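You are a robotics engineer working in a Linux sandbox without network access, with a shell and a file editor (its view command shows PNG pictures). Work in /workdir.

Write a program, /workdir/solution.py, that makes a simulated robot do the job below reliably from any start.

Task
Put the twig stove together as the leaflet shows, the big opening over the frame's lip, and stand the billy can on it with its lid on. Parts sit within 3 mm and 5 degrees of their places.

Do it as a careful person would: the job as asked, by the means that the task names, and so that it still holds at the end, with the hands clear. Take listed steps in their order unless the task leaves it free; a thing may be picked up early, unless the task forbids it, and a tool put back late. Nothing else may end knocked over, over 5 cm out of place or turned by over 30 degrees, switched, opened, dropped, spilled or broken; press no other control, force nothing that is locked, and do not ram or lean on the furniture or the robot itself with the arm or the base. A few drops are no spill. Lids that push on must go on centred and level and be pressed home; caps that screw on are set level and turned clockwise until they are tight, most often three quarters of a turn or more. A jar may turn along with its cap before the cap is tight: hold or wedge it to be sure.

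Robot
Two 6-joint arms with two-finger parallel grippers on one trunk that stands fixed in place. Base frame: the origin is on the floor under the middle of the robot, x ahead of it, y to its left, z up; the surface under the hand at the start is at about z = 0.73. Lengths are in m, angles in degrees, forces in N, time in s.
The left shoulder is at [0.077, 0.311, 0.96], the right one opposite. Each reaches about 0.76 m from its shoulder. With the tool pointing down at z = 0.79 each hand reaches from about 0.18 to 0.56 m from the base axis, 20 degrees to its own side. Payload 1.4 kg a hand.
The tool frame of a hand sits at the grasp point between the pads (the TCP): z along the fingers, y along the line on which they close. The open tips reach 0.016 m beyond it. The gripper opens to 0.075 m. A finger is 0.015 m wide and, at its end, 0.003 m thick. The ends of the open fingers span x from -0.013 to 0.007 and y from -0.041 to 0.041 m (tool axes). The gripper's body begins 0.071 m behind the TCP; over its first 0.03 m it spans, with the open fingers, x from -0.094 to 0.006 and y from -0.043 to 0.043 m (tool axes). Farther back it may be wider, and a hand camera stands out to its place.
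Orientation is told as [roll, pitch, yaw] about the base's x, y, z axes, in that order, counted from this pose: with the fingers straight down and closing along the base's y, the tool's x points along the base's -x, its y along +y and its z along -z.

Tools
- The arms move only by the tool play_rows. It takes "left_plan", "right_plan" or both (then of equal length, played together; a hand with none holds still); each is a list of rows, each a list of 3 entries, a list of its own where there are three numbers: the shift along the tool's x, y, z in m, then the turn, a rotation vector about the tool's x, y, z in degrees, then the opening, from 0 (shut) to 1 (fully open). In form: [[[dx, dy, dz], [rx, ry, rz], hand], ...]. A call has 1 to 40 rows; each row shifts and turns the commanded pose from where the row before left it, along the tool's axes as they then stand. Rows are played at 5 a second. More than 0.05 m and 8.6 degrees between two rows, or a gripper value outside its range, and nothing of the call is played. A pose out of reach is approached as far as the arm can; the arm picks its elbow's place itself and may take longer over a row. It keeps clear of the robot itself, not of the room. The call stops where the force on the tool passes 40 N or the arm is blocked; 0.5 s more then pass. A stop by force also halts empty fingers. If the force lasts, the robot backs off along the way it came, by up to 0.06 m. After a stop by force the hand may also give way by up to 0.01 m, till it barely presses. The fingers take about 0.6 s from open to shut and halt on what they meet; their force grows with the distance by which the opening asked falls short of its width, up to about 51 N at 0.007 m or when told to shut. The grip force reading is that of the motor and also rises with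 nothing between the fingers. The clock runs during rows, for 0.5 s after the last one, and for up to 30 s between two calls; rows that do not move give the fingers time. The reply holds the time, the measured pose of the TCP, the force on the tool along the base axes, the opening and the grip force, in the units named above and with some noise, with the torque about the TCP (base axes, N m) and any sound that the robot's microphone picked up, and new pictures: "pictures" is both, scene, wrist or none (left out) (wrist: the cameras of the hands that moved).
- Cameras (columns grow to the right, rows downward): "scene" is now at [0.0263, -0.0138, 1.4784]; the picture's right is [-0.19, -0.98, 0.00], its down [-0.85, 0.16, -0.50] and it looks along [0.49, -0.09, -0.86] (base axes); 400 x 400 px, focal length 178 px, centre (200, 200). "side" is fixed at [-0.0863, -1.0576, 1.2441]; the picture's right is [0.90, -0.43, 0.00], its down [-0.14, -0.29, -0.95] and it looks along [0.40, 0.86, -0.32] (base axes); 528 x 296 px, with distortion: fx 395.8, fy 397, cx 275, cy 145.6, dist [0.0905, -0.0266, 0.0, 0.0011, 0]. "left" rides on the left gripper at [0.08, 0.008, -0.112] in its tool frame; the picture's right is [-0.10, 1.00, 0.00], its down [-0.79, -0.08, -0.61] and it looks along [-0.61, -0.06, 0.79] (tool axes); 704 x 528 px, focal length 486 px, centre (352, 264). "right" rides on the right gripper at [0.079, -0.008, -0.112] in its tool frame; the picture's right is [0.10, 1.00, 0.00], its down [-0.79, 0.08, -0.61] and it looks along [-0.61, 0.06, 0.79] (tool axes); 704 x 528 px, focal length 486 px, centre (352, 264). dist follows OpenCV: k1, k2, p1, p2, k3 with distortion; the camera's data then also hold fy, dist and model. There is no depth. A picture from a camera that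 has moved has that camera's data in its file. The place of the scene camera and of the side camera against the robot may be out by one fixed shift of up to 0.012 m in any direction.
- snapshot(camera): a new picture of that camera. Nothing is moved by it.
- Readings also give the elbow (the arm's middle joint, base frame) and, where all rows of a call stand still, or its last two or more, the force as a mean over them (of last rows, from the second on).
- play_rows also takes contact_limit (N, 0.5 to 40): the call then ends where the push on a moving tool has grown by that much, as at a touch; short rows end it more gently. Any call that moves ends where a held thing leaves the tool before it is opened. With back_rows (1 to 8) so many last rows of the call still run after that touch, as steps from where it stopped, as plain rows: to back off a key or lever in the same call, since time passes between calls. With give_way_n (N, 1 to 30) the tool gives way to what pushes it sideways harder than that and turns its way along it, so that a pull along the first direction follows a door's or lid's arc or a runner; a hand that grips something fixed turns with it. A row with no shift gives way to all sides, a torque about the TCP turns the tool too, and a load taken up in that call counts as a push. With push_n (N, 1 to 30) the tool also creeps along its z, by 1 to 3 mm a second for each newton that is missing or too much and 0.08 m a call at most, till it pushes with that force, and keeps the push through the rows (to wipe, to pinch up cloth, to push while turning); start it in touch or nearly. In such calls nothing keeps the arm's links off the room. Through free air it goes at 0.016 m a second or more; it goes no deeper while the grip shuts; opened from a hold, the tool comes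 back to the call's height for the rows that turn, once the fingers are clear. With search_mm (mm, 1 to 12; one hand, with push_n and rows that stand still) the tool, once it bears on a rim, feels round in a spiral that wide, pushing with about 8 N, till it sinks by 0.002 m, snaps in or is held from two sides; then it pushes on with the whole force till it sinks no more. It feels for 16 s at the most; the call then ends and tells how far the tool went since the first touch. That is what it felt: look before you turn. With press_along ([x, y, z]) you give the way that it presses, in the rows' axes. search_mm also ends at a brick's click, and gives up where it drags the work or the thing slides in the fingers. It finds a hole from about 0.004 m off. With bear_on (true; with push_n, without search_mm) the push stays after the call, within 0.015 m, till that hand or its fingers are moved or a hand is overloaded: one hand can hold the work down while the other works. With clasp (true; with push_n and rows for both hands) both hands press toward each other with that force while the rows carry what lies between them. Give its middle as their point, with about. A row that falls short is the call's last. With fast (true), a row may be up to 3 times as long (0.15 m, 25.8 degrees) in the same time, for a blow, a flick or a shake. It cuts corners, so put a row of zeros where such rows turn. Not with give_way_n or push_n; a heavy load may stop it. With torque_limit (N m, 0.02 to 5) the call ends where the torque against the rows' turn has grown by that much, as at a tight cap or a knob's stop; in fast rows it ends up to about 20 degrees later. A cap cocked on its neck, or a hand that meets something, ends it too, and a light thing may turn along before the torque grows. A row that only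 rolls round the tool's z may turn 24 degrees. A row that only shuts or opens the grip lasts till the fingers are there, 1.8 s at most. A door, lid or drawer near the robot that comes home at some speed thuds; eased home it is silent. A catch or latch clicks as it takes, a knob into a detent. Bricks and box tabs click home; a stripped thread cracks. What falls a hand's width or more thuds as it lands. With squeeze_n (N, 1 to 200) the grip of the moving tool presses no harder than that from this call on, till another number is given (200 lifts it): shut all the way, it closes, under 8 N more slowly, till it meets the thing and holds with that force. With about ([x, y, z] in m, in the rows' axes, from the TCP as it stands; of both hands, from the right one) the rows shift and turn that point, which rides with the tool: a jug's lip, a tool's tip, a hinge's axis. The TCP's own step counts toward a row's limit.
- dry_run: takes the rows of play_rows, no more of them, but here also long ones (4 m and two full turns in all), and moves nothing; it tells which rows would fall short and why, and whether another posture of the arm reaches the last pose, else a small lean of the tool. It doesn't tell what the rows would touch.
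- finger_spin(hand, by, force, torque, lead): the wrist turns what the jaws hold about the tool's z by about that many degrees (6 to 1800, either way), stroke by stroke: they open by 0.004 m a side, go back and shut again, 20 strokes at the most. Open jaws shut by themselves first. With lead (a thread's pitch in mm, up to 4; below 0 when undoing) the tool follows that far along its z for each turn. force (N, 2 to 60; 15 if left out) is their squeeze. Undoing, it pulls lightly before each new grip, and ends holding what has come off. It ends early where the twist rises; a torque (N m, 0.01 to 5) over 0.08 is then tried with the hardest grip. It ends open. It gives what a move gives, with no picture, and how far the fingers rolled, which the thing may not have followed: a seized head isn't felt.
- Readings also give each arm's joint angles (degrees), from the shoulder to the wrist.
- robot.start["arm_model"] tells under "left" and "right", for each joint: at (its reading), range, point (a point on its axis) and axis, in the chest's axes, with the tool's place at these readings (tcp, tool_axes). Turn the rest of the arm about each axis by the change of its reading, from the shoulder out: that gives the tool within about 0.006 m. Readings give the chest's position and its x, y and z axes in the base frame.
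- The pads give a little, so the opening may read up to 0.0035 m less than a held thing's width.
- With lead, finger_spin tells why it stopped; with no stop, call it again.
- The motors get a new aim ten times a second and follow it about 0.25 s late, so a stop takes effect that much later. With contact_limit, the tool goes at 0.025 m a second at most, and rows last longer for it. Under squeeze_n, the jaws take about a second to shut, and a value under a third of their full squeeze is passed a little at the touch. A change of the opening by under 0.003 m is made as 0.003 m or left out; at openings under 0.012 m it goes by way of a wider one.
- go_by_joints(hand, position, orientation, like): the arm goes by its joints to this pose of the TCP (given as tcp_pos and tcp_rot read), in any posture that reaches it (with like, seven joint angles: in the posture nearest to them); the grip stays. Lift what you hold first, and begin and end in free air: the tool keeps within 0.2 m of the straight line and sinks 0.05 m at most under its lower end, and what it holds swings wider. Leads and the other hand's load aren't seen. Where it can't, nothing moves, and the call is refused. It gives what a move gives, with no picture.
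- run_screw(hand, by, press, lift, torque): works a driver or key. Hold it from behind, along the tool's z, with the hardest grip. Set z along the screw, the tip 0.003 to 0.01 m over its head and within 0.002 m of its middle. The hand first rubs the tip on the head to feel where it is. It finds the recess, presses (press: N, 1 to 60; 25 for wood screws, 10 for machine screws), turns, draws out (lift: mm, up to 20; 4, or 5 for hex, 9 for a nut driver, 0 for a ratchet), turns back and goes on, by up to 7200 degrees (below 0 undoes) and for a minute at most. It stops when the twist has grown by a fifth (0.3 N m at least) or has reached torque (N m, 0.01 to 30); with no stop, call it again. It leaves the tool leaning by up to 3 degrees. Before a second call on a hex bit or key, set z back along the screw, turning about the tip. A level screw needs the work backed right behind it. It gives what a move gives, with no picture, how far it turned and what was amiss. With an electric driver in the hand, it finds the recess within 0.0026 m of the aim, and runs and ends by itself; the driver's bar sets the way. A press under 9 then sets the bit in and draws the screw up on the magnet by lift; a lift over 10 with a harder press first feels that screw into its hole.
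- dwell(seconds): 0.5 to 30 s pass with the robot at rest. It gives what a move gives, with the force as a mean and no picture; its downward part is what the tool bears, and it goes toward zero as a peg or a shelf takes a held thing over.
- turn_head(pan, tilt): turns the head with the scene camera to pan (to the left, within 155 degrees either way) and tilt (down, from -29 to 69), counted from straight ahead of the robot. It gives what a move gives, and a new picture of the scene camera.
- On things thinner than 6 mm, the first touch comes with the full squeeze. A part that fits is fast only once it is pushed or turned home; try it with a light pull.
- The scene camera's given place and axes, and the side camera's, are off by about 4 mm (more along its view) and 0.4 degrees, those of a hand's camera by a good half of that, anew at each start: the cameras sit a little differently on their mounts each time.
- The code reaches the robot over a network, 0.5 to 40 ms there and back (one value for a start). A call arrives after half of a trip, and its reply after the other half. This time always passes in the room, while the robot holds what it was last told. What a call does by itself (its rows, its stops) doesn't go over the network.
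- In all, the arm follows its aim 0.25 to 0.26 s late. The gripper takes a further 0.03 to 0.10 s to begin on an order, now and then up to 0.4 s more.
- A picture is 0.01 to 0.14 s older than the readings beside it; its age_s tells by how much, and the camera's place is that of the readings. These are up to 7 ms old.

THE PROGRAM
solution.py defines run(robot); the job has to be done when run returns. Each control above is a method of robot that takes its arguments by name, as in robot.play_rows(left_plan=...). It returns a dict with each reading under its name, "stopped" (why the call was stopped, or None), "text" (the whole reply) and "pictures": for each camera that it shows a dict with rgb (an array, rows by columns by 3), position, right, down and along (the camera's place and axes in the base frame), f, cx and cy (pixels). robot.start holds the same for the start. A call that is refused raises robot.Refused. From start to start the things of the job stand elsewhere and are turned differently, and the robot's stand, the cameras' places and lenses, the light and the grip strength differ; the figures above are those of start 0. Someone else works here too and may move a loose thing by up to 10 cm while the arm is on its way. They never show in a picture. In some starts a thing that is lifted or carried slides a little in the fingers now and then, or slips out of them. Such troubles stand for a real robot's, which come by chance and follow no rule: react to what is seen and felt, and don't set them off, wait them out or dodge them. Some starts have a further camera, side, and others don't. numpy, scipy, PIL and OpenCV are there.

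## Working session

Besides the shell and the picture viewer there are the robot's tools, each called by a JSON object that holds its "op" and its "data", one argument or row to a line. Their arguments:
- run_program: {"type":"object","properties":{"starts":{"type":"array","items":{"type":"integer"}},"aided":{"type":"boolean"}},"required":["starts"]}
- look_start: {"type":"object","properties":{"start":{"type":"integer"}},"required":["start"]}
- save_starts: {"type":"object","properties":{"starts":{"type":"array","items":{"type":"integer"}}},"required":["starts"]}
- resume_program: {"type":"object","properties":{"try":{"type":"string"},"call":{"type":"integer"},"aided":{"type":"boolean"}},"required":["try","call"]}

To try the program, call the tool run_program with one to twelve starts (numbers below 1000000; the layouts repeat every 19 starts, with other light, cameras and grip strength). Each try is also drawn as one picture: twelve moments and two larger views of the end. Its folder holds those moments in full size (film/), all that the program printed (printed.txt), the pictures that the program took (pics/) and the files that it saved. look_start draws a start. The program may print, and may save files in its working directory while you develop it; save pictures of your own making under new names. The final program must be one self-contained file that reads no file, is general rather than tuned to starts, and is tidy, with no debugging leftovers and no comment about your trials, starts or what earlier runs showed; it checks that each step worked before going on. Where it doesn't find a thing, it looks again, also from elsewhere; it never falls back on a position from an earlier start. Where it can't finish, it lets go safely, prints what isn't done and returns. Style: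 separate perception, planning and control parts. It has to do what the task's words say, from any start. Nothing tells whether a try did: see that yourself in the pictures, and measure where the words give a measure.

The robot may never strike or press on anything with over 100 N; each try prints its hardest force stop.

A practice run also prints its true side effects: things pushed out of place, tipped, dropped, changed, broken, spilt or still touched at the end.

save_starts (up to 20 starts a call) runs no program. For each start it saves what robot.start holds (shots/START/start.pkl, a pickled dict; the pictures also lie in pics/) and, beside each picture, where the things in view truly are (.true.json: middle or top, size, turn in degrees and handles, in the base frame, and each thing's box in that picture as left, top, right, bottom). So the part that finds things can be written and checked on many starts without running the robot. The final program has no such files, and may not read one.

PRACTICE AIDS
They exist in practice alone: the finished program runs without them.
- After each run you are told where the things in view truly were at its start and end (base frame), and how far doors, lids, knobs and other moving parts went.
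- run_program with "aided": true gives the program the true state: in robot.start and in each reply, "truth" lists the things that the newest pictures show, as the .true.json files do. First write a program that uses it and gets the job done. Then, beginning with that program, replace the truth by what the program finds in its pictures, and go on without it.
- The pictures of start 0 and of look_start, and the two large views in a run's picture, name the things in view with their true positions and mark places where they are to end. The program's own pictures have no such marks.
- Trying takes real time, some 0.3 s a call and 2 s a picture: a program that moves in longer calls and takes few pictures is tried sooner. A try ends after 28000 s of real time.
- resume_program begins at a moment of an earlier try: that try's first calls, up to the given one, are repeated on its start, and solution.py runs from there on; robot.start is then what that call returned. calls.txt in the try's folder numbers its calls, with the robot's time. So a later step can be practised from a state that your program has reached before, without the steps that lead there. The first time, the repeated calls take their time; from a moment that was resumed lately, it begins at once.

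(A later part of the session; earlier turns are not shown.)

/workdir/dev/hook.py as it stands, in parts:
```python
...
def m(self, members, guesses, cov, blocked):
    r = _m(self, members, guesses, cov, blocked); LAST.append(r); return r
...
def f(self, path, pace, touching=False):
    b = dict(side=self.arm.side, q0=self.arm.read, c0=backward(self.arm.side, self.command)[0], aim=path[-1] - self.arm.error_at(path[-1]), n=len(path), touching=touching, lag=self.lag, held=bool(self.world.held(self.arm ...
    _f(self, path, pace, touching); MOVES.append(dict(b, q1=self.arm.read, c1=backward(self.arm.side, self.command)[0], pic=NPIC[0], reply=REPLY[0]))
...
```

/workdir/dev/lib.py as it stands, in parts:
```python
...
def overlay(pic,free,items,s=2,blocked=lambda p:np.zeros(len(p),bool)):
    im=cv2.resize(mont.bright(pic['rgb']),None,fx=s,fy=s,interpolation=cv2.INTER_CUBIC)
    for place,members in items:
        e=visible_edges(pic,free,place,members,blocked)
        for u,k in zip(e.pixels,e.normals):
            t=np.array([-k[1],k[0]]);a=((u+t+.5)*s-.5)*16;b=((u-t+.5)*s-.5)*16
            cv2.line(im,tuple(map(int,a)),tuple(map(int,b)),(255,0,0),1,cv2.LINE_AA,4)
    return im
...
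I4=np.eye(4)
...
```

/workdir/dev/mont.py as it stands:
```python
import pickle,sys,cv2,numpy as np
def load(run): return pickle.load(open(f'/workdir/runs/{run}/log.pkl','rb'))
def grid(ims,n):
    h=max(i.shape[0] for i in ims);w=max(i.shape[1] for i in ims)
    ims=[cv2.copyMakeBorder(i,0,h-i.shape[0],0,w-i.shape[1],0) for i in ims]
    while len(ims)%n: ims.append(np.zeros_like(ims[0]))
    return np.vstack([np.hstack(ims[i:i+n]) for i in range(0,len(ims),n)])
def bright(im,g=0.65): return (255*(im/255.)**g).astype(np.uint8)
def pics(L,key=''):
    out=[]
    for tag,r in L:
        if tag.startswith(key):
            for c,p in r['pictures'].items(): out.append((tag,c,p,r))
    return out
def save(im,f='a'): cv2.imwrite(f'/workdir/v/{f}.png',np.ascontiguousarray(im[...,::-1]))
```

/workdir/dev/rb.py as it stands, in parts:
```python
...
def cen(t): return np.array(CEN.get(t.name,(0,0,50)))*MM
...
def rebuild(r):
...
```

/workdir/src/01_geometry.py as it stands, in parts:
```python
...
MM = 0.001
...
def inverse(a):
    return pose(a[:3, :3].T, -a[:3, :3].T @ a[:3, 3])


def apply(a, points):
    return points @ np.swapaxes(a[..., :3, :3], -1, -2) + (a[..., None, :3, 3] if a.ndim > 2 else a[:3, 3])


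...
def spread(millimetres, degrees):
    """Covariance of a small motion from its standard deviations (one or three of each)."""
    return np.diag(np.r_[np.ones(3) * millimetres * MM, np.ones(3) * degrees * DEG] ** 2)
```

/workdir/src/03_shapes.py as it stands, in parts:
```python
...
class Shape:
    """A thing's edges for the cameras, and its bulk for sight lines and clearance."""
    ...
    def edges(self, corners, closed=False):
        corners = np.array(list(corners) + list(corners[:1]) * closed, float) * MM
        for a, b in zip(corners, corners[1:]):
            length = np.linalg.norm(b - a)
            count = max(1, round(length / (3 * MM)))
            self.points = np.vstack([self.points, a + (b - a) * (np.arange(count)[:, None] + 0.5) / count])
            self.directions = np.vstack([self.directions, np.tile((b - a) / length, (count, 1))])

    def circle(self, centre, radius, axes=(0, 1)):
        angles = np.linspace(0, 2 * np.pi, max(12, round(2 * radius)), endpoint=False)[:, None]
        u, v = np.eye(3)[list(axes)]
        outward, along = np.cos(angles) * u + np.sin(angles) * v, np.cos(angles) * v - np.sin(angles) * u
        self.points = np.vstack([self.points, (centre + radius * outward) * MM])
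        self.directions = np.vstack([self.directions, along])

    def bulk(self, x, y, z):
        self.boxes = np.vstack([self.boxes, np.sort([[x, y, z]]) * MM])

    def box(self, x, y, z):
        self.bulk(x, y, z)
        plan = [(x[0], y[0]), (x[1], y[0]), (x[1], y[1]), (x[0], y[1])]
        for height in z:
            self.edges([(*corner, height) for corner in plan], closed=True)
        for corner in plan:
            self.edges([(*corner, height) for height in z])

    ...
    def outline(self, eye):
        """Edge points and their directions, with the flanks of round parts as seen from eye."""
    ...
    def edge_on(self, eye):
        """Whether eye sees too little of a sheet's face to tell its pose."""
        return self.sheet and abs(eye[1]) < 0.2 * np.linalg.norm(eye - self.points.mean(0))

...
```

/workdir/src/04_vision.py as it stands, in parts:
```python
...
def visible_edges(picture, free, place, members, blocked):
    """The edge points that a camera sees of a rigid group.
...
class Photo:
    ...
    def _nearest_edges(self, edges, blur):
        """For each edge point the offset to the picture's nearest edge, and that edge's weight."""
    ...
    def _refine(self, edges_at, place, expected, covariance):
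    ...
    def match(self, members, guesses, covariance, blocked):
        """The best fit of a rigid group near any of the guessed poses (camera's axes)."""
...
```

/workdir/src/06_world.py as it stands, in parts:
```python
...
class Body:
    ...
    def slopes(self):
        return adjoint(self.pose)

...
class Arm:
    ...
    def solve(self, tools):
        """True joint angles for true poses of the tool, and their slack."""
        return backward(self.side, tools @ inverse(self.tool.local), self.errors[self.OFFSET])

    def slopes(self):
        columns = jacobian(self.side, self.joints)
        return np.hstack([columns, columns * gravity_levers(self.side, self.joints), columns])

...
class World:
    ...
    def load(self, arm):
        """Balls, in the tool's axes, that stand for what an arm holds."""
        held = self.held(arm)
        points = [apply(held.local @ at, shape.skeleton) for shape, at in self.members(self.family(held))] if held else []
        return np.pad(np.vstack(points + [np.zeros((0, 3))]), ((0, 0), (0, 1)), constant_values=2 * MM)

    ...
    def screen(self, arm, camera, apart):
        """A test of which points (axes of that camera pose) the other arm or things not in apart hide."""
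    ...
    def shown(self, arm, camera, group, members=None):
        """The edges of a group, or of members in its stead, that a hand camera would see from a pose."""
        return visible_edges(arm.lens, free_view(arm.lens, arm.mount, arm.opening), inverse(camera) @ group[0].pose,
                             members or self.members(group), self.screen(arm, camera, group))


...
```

```bash
cd /workdir/dev; export OMP_NUM_THREADS=1; cat > z1.py <<'E'
"""z1.py RUN n:name ... zoomed refit overlays"""
from rb import *
L,M=mont.load(sys.argv[1]);R={r['n']:r for r in L if 'n' in r};ims=[]
for a in sys.argv[2:]:
    n,key=a.split(':');r=R[int(n)];W,arm,ph=rebuild(r);cam=arm.camera.pose
    c=[t for t in W.things if key in t.name]
    t=min(c,key=lambda t:min(np.linalg.norm(apply(t.pose,cen(t)+(0,0,.03))-x[:3,3]) for x in r['tools']))
    bl=W.screen(arm,cam,[t]);f=ph.match([(t.shape,np.eye(4))],[inverse(cam)@t.pose],spread(2.5,2),bl)
    e=visible_edges(ph.picture,ph.free,f.pose,[(t.shape,I4)],bl);lo=np.maximum(e.pixels.min(0)-12,0);hi=e.pixels.max(0)+12;s=800/max(hi-lo)
    im=overlay(ph.picture,ph.free,[(f.pose,[(t.shape,I4)])],s,bl)[int(lo[1]*s):int(hi[1]*s),int(lo[0]*s):int(hi[0]*s)];ims.append(np.ascontiguousarray(im));print(a,f.share,f.count)
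mont.save(mont.grid(ims,2))
E
python3 z1.py 015_start8 28:vent 104:feed 139:can 145:can
```

```text
28:vent 0.7507937 242
104:feed 0.80188435 257
139:can 0.8869002 365
145:can 0.8591508 166
```

View /workdir/v/a.png

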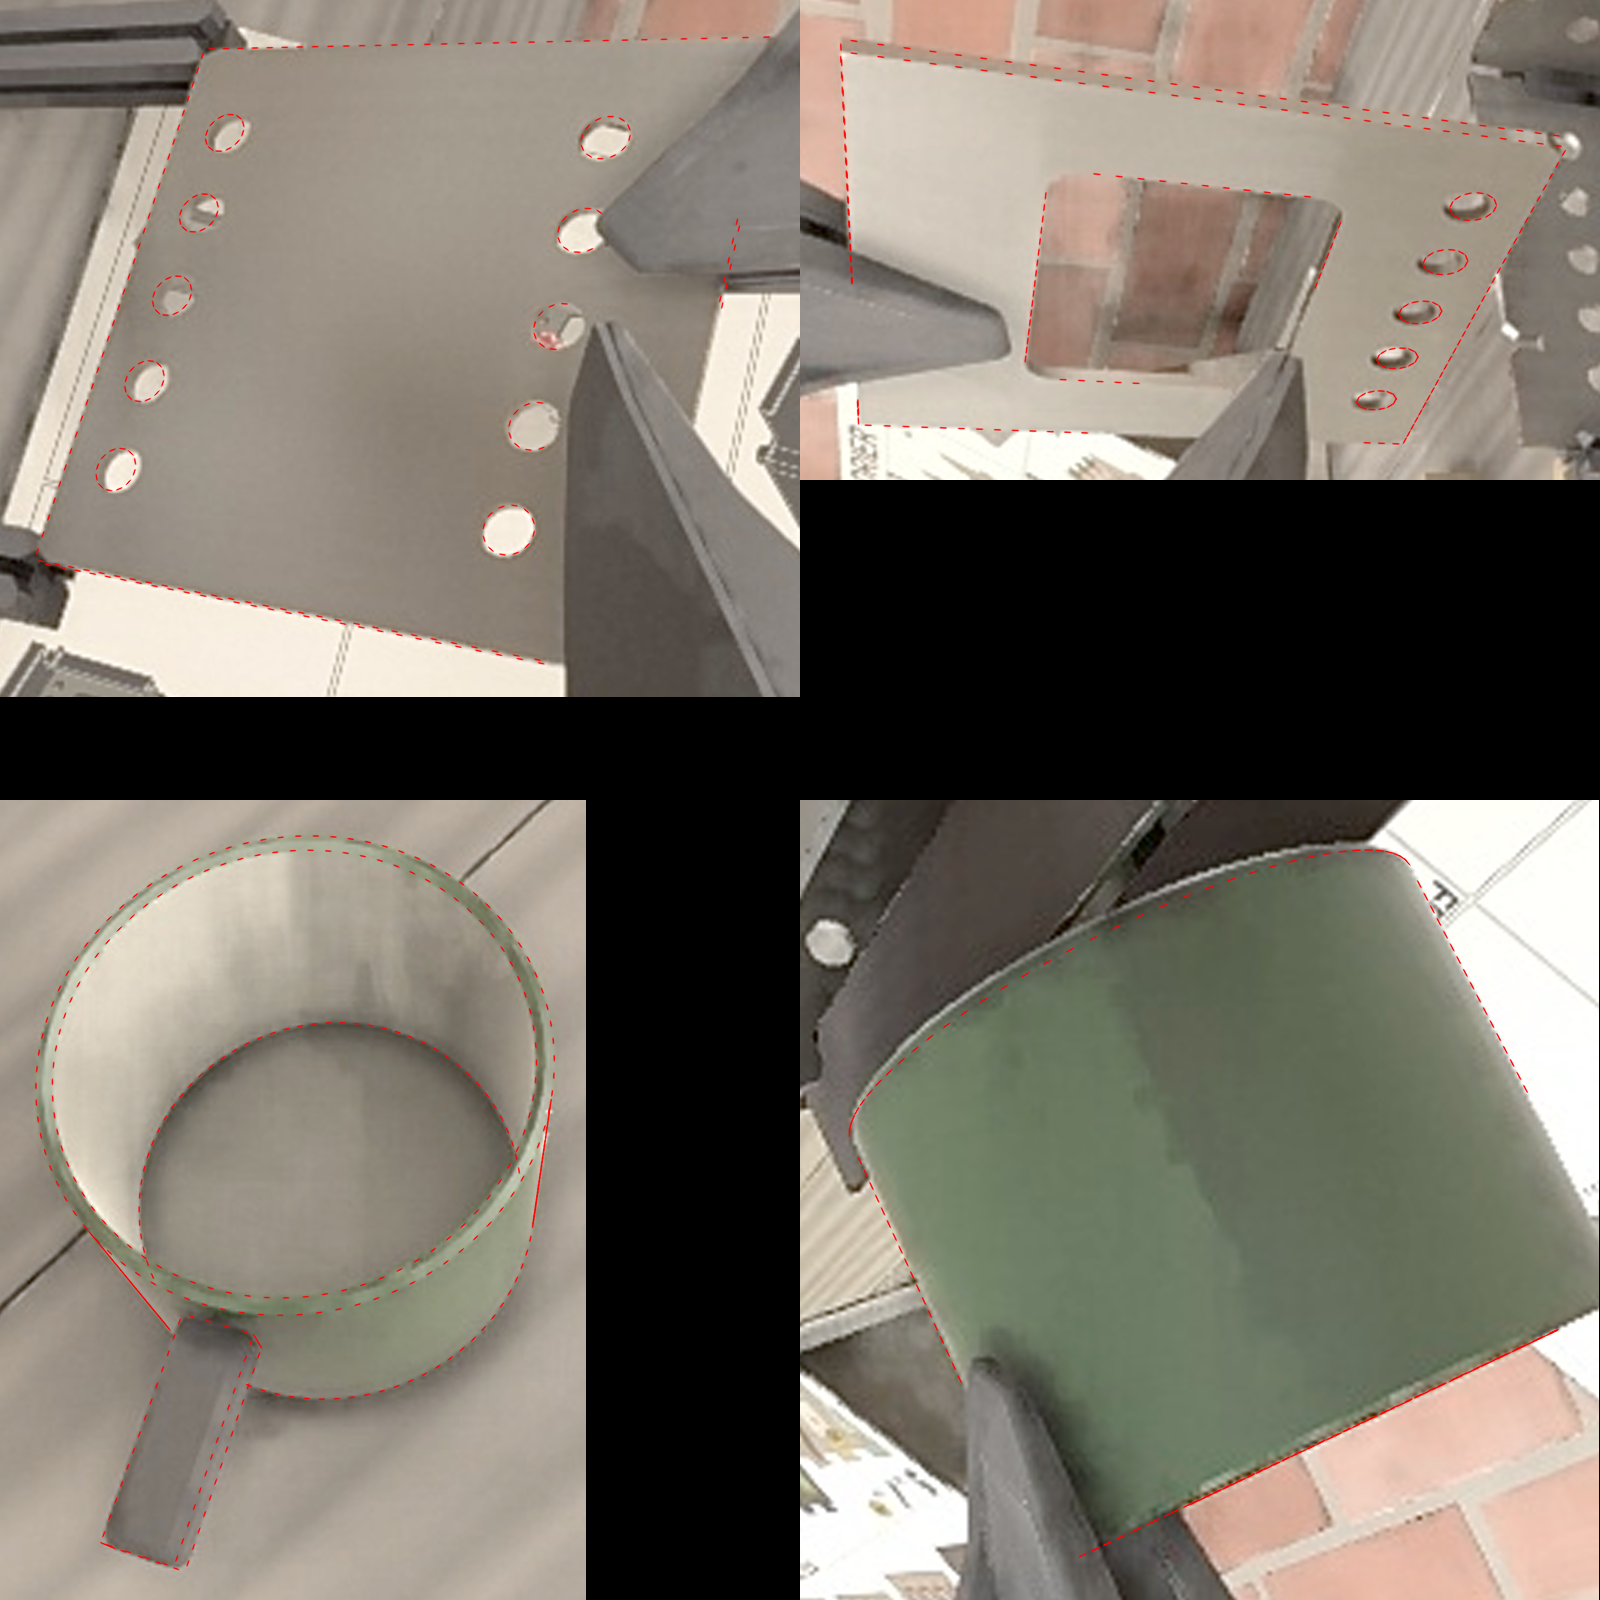

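```bash
cd /workdir/dev; export OMP_NUM_THREADS=1; cat > cal.py <<'E'
"""cal.py KIND RUN... : joint least squares of shape parameters over logged pictures"""
from rb import *
def plate(p,feed=False):
    s=Shape(2,True);w,h=p['w'],p['h']
    notch=((-4,h),(-1.7,h-2.5),(-1.7,92),(1.7,92),(1.7,h-2.5),(4,h));top=[] if feed else [(m+x,z) for m in(-24,24) for x,z in notch]
    for y in(-1,1):
        s.edges([(x,y,z) for x,z in[(-w,0),(-w,h),*top,(w,h),(w,0)]],closed=True)
        for x,z in itertools.product(range(-2,3),(p['lo'],) if feed else (p['lo'],p['hi'])):
            s.circle((x*p['pitch'],y,z),3.7,axes=(0,2));c=np.array([x*p['pitch'],y,z])*MM;s.points[-12:]=c+(s.points[-12:]-c)*p['r']/3.7
        if feed:
            for a,b in[((-25,p['w0']),(25,p['w0'])),((-25,p['w1']),(25,p['w1'])),((-p['wx'],35),(-p['wx'],69)),((p['wx'],35),(p['wx'],69))]: s.edges([(a[0],y,a[1]),(b[0],y,b[1])])
    s.bulk((-w,w),(-1,1),(0,h));return s
def can(p):
    s=Shape();s.rounds.append((p['R']*MM,p['z0']*MM,68*MM,True))
    for r,z in((p['Rt'],68),(p['Rb'],p['z0']),(p['ri'],68),(p['rf'],p['zf'])):
        s.circle((0,0,z),44);s.points[-88:,:2]*=r/44
    s.box((44,p['hx']),(-p['hy'],p['hy']),(p['h0'],p['h1']));return s
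def lid(p):
    s=Shape(0)
    for r,z0,z1 in((p['R'],5,p['t']),(p['k'],p['k0'],p['k1'])):
        s.rounds.append((r*MM,z0*MM,z1*MM,False));n=90 if r>20 else 20
        for z in(z0,z1): s.circle((0,0,z),n/2);s.points[-n:,:2]*=r/(n/2)
    return s
K={'vent':(plate,dict(w=49.5,h=100,lo=10,hi=78,pitch=16,r=3.7),['h']),'feed':(lambda p:plate(p,True),dict(w=49.5,h=100,lo=10,pitch=16,r=3.7,w0=30,w1=74,wx=30),['h']),
   'can':(can,dict(R=44,Rt=44,Rb=44,z0=2,ri=41.1,rf=41.1,zf=3,hx=84.8,hy=6.5,h0=46.5,h1=55.8),['Rt']),'lid':(lid,dict(R=45,t=8,k=9.9,k0=16.4,k1=30),['R'])}
kind=sys.argv[1];make,P,fixed=K[kind];views=[]
for run in sys.argv[2:]:
  L,M=mont.load(run)
  for r in L:
    if 'n' not in r or len(views)>=60: continue
    if not any(f.startswith({'vent':'plate','feed':'plate'}.get(kind,kind)) for f in r['fits']): continue
    W,arm,ph=rebuild(r);cam=arm.camera.pose;ph.levels=None
    for t in W.things:
        if kind not in t.name or t.lost or t.shape.edge_on((inverse(t.pose)@cam)[:3,3]): continue
        if len(W.shown(arm,cam,[t]).points)>(150 if kind!='lid' else 100) and np.linalg.norm((t.pose-cam)[:3,3])>.13: views.append([ph,inverse(cam)@t.pose,W.screen(arm,cam,[t])]);break
print(len(views),'views');free=[k for k in P if k not in fixed]
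for it in range(4):
    S=make(P);D=[make({**P,k:P[k]+.01}) for k in free];H=np.eye(len(free))*.5;g=np.zeros(len(free));sh=[]
    for v in views:
        ph,pl,bl=v;at=lambda p:visible_edges(ph.picture,ph.free,p,[(S,I4)],bl)
        f=ph._refine(at,pl,pl,spread(3,3))
        if f.share<.65: continue
        v[1]=pl=f.pose;e=at(pl);off,st=ph._nearest_edges(e,1.);w=st/(1+(off/.7)**2);sh.append(f.share)
        eye=inverse(pl)[:3,3];o=S.outline(eye)[0];ix=cdist(e.points,o).argmin(1)
        J=np.array([((d.outline(eye)[0][np.minimum(ix,len(d.outline(eye)[0])-1)]-o[ix])*e.slopes[:,:3]).sum(1)/.01 for d in D]).T;J[abs(J)>30]=0
        A=e.slopes;Q=np.linalg.inv(A.T@(A*w[:,None])+np.linalg.inv(spread(10,10)))@(A*w[:,None]).T;J=J-A@Q@J;r_=off-A@Q@off
        H+=J.T@(J*w[:,None]);g+=J.T@(w*r_)
    for k,d in zip(free,np.linalg.solve(H,g)): P[k]+=d
    print(len(sh),'%.3f'%np.mean(sh),{k:round(float(x),2) for k,x in P.items()},flush=True)
print('sd',np.sqrt(np.diag(np.linalg.inv(H))))
E
(python3 cal.py vent 015_start8; python3 cal.py feed 015_start8) > /tmp/a0.txt 2>&1 & (python3 cal.py can 015_start8 014_start8 013_start8; python3 cal.py lid 015_start8) > /tmp/a1.txt 2>&1; wait; cat /tmp/a0.txt /tmp/a1.txt
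```

```text
58 views
55 0.844 {'w': 49.4, 'h': 100.0, 'lo': 10.59, 'hi': 78.04, 'pitch': 15.95, 'r': 3.69}
55 0.865 {'w': 49.4, 'h': 100.0, 'lo': 10.86, 'hi': 78.05, 'pitch': 15.94, 'r': 3.7}
55 0.865 {'w': 49.41, 'h': 100.0, 'lo': 10.95, 'hi': 78.04, 'pitch': 15.94, 'r': 3.71}
56 0.865 {'w': 49.43, 'h': 100.0, 'lo': 10.98, 'hi': 78.03, 'pitch': 15.94, 'r': 3.71}
sd [0.05  0.038 0.025 0.018 0.011]
9 views
9 0.793 {'w': 49.31, 'h': 100.0, 'lo': 10.78, 'pitch': 15.91, 'r': 3.59, 'w0': 30.02, 'w1': 73.98, 'wx': 29.74}
9 0.840 {'w': 49.34, 'h': 100.0, 'lo': 11.04, 'pitch': 15.9, 'r': 3.61, 'w0': 30.03, 'w1': 73.96, 'wx': 29.71}
9 0.843 {'w': 49.35, 'h': 100.0, 'lo': 11.1, 'pitch': 15.9, 'r': 3.62, 'w0': 30.02, 'w1': 73.95, 'wx': 29.69}
9 0.847 {'w': 49.36, 'h': 100.0, 'lo': 11.11, 'pitch': 15.9, 'r': 3.62, 'w0': 30.01, 'w1': 73.94, 'wx': 29.68}
sd [0.309 0.106 0.111 0.056 0.118 0.075 0.202]
21 views
21 0.821 {'R': 43.98, 'Rt': 44.0, 'Rb': 43.84, 'z0': 1.85, 'ri': 41.02, 'rf': 41.05, 'zf': 3.33, 'hx': 84.71, 'hy': 6.49, 'h0': 46.56, 'h1': 55.84}
21 0.814 {'R': 44.0, 'Rt': 44.0, 'Rb': 43.85, 'z0': 1.81, 'ri': 41.0, 'rf': 41.05, 'zf': 3.21, 'hx': 84.68, 'hy': 6.49, 'h0': 46.61, 'h1': 55.87}
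21 0.813 {'R': 44.03, 'Rt': 44.0, 'Rb': 43.86, 'z0': 1.76, 'ri': 41.0, 'rf': 41.06, 'zf': 3.1, 'hx': 84.68, 'hy': 6.48, 'h0': 46.64, 'h1': 55.9}
21 0.816 {'R': 44.04, 'Rt': 44.0, 'Rb': 43.88, 'z0': 1.73, 'ri': 40.99, 'rf': 41.07, 'zf': 3.04, 'hx': 84.67, 'hy': 6.48, 'h0': 46.66, 'h1': 55.91}
sd [0.038 0.061 0.108 0.029 0.109 0.305 0.153 0.032 0.117 0.064]
15 views
15 0.818 {'R': 45.0, 't': 8.13, 'k': 9.89, 'k0': 16.53, 'k1': 29.85}
15 0.825 {'R': 45.0, 't': 8.15, 'k': 9.9, 'k0': 16.59, 'k1': 29.55}
15 0.833 {'R': 45.0, 't': 8.16, 'k': 9.92, 'k0': 16.63, 'k1': 29.19}
15 0.862 {'R': 45.0, 't': 8.15, 'k': 9.93, 'k0': 16.65, 'k1': 28.8}
sd [0.083 0.058 0.141 0.138]
```

```bash
cd /workdir/dev; export OMP_NUM_THREADS=1; python3 - <<'E'
import mont,numpy as np,itertools
L,M=mont.load('015_start8')
for k,g in itertools.groupby(M,key=lambda m:(m['held'],m['side']) if m['held'] else None):
    g=list(g)
    if k: 
        w=np.array([m['reply'][k[1]+'_grip_width'] for m in g])*1000;f=np.array([m['reply'][k[1]+'_grip_force'] for m in g])
        print(k,len(g),g[0]['pic'],'width %.2f sd %.2f [%.1f %.1f]'%(w.mean(),w.std(),w.min(),w.max()),'force %.1f'%f.mean())
print(M[-1]['reply'])
E
grep -rn "grip_width: 0.00\|grip_width: -0" /workdir/runs/00*/printed.txt | head; head -30 /workdir/runs/015_start8/calls.txt | cut -c1-200
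```

```text
(True, 'left') 4 10 width 6.70 sd 0.00 [6.7 6.7] force 50.1
(True, 'left') 25 13 width 6.70 sd 0.00 [6.7 6.7] force 49.9
(True, 'left') 3 25 width 2.20 sd 0.00 [2.2 2.2] force 50.2
(True, 'left') 26 27 width 2.20 sd 0.00 [2.2 2.2] force 50.1
(True, 'left') 2 37 width 2.20 sd 0.00 [2.2 2.2] force 50.0
(True, 'left') 22 38 width 2.20 sd 0.00 [2.2 2.2] force 50.0
(True, 'left') 3 47 width 2.20 sd 0.00 [2.2 2.2] force 49.9
(True, 'left') 21 50 width 2.20 sd 0.00 [2.2 2.2] force 50.0
(True, 'left') 1 60 width 2.20 sd 0.00 [2.2 2.2] force 50.4
(True, 'left') 2 61 width 2.20 sd 0.00 [2.2 2.2] force 50.0
(True, 'left') 16 63 width 2.20 sd 0.00 [2.2 2.2] force 49.8
(True, 'left') 3 73 width 2.20 sd 0.00 [2.2 2.2] force 50.0
(True, 'left') 23 76 width 2.20 sd 0.00 [2.2 2.2] force 49.9
(True, 'left') 3 88 width 2.20 sd 0.00 [2.2 2.2] force 50.0
(True, 'left') 17 91 width 2.20 sd 0.00 [2.2 2.2] force 50.1
(True, 'left') 3 101 width 2.00 sd 0.00 [2.0 2.0] force 50.3
(True, 'left') 18 104 width 2.00 sd 0.00 [2.0 2.0] force 49.9
(True, 'left') 2 114 width 1.60 sd 0.00 [1.6 1.6] force 49.8
(True, 'left') 15 117 width 1.60 sd 0.00 [1.6 1.6] force 49.9
(True, 'left') 2 127 width 1.40 sd 0.00 [1.4 1.4] force 50.1
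(True, 'left') 16 130 width 1.40 sd 0.00 [1.4 1.4] force 50.0
(True, 'right') 4 138 width 5.00 sd 0.00 [5.0 5.0] force 49.9
(True, 'right') 2 141 width 5.90 sd 0.00 [5.9 5.9] force 50.0
(True, 'right') 6 144 width 5.90 sd 0.00 [5.9 5.9] force 50.0
{'stopped': None, 't': 911.9, 'left_tcp_pos': [0.2786, 0.4267, 0.9992], 'left_tcp_rot': [4.4, -0.6, 0.8], 'left_contact_force': [-0.5, -0.4, -0.2], 'left_mean force': [-0.38, -0.62, 0.06], 'left_moment': [0.02, 0.0, -0.02], 'left_grip_width': 0.0746, 'left_grip_force': 0.2, 'left_joint angles': [-23.7, 2.2, 0.0, 98.0, 77.5, 93.8, -23.0], 'left_elbow': [0.088, 0.3121, 1.2241], 'right_tcp_pos': [0.2966, -0.4312, 1.0086], 'right_tcp_rot': [-4.8, -6.3, 2.9], 'right_contact_force': [1.1, -0.3, 0.4], 'right_mean force': [0.84, -0.21, 0.42], 'right_moment': [0.01, -0.01, -0.01], 'right_grip_width': 0.0278, 'right_grip_force': 0.2, 'right_joint angles': [-23.9, 1.2, 0.0, 96.3, 74.7, 91.4, -26.7], 'right_elbow': [0.0829, -0.3099, 1.224], "right joints allow a turn about the tool's z of": [150.0, -90.0], 'chest position': [-0.0001, -0.0002, 0.9599], 'chest axes': [[1.0, 0.0, 0.0], [0.0, 1.0, 0.0], [0.0, 0.0, 1.0]], 'head pan, tilt': [0.1, 57.9]}
1 2.6 s play_rows
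2 7.4 s play_rows
3 8.5 s turn_head
4 15.2 s play_rows
5 15.2 s snapshot
6 23.7 s play_rows
7 23.7 s snapshot
8 28.9 s play_rows
9 28.9 s snapshot
10 33.2 s play_rows
11 33.2 s snapshot
12 38.3 s play_rows
13 38.3 s snapshot
14 45.5 s play_rows
15 45.5 s snapshot
16 52.2 s play_rows
17 52.2 s snapshot
18 58.0 s play_rows
19 58.0 s snapshot
20 66.1 s play_rows
21 69.5 s play_rows
22 69.5 s snapshot
23 71.7 s play_rows
24 71.8 s snapshot
25 73.5 s play_rows
26 74.5 s play_rows
27 75.4 s play_rows
28 77.2 s play_rows
29 78.7 s play_rows
30 80.2 s play_rows
```

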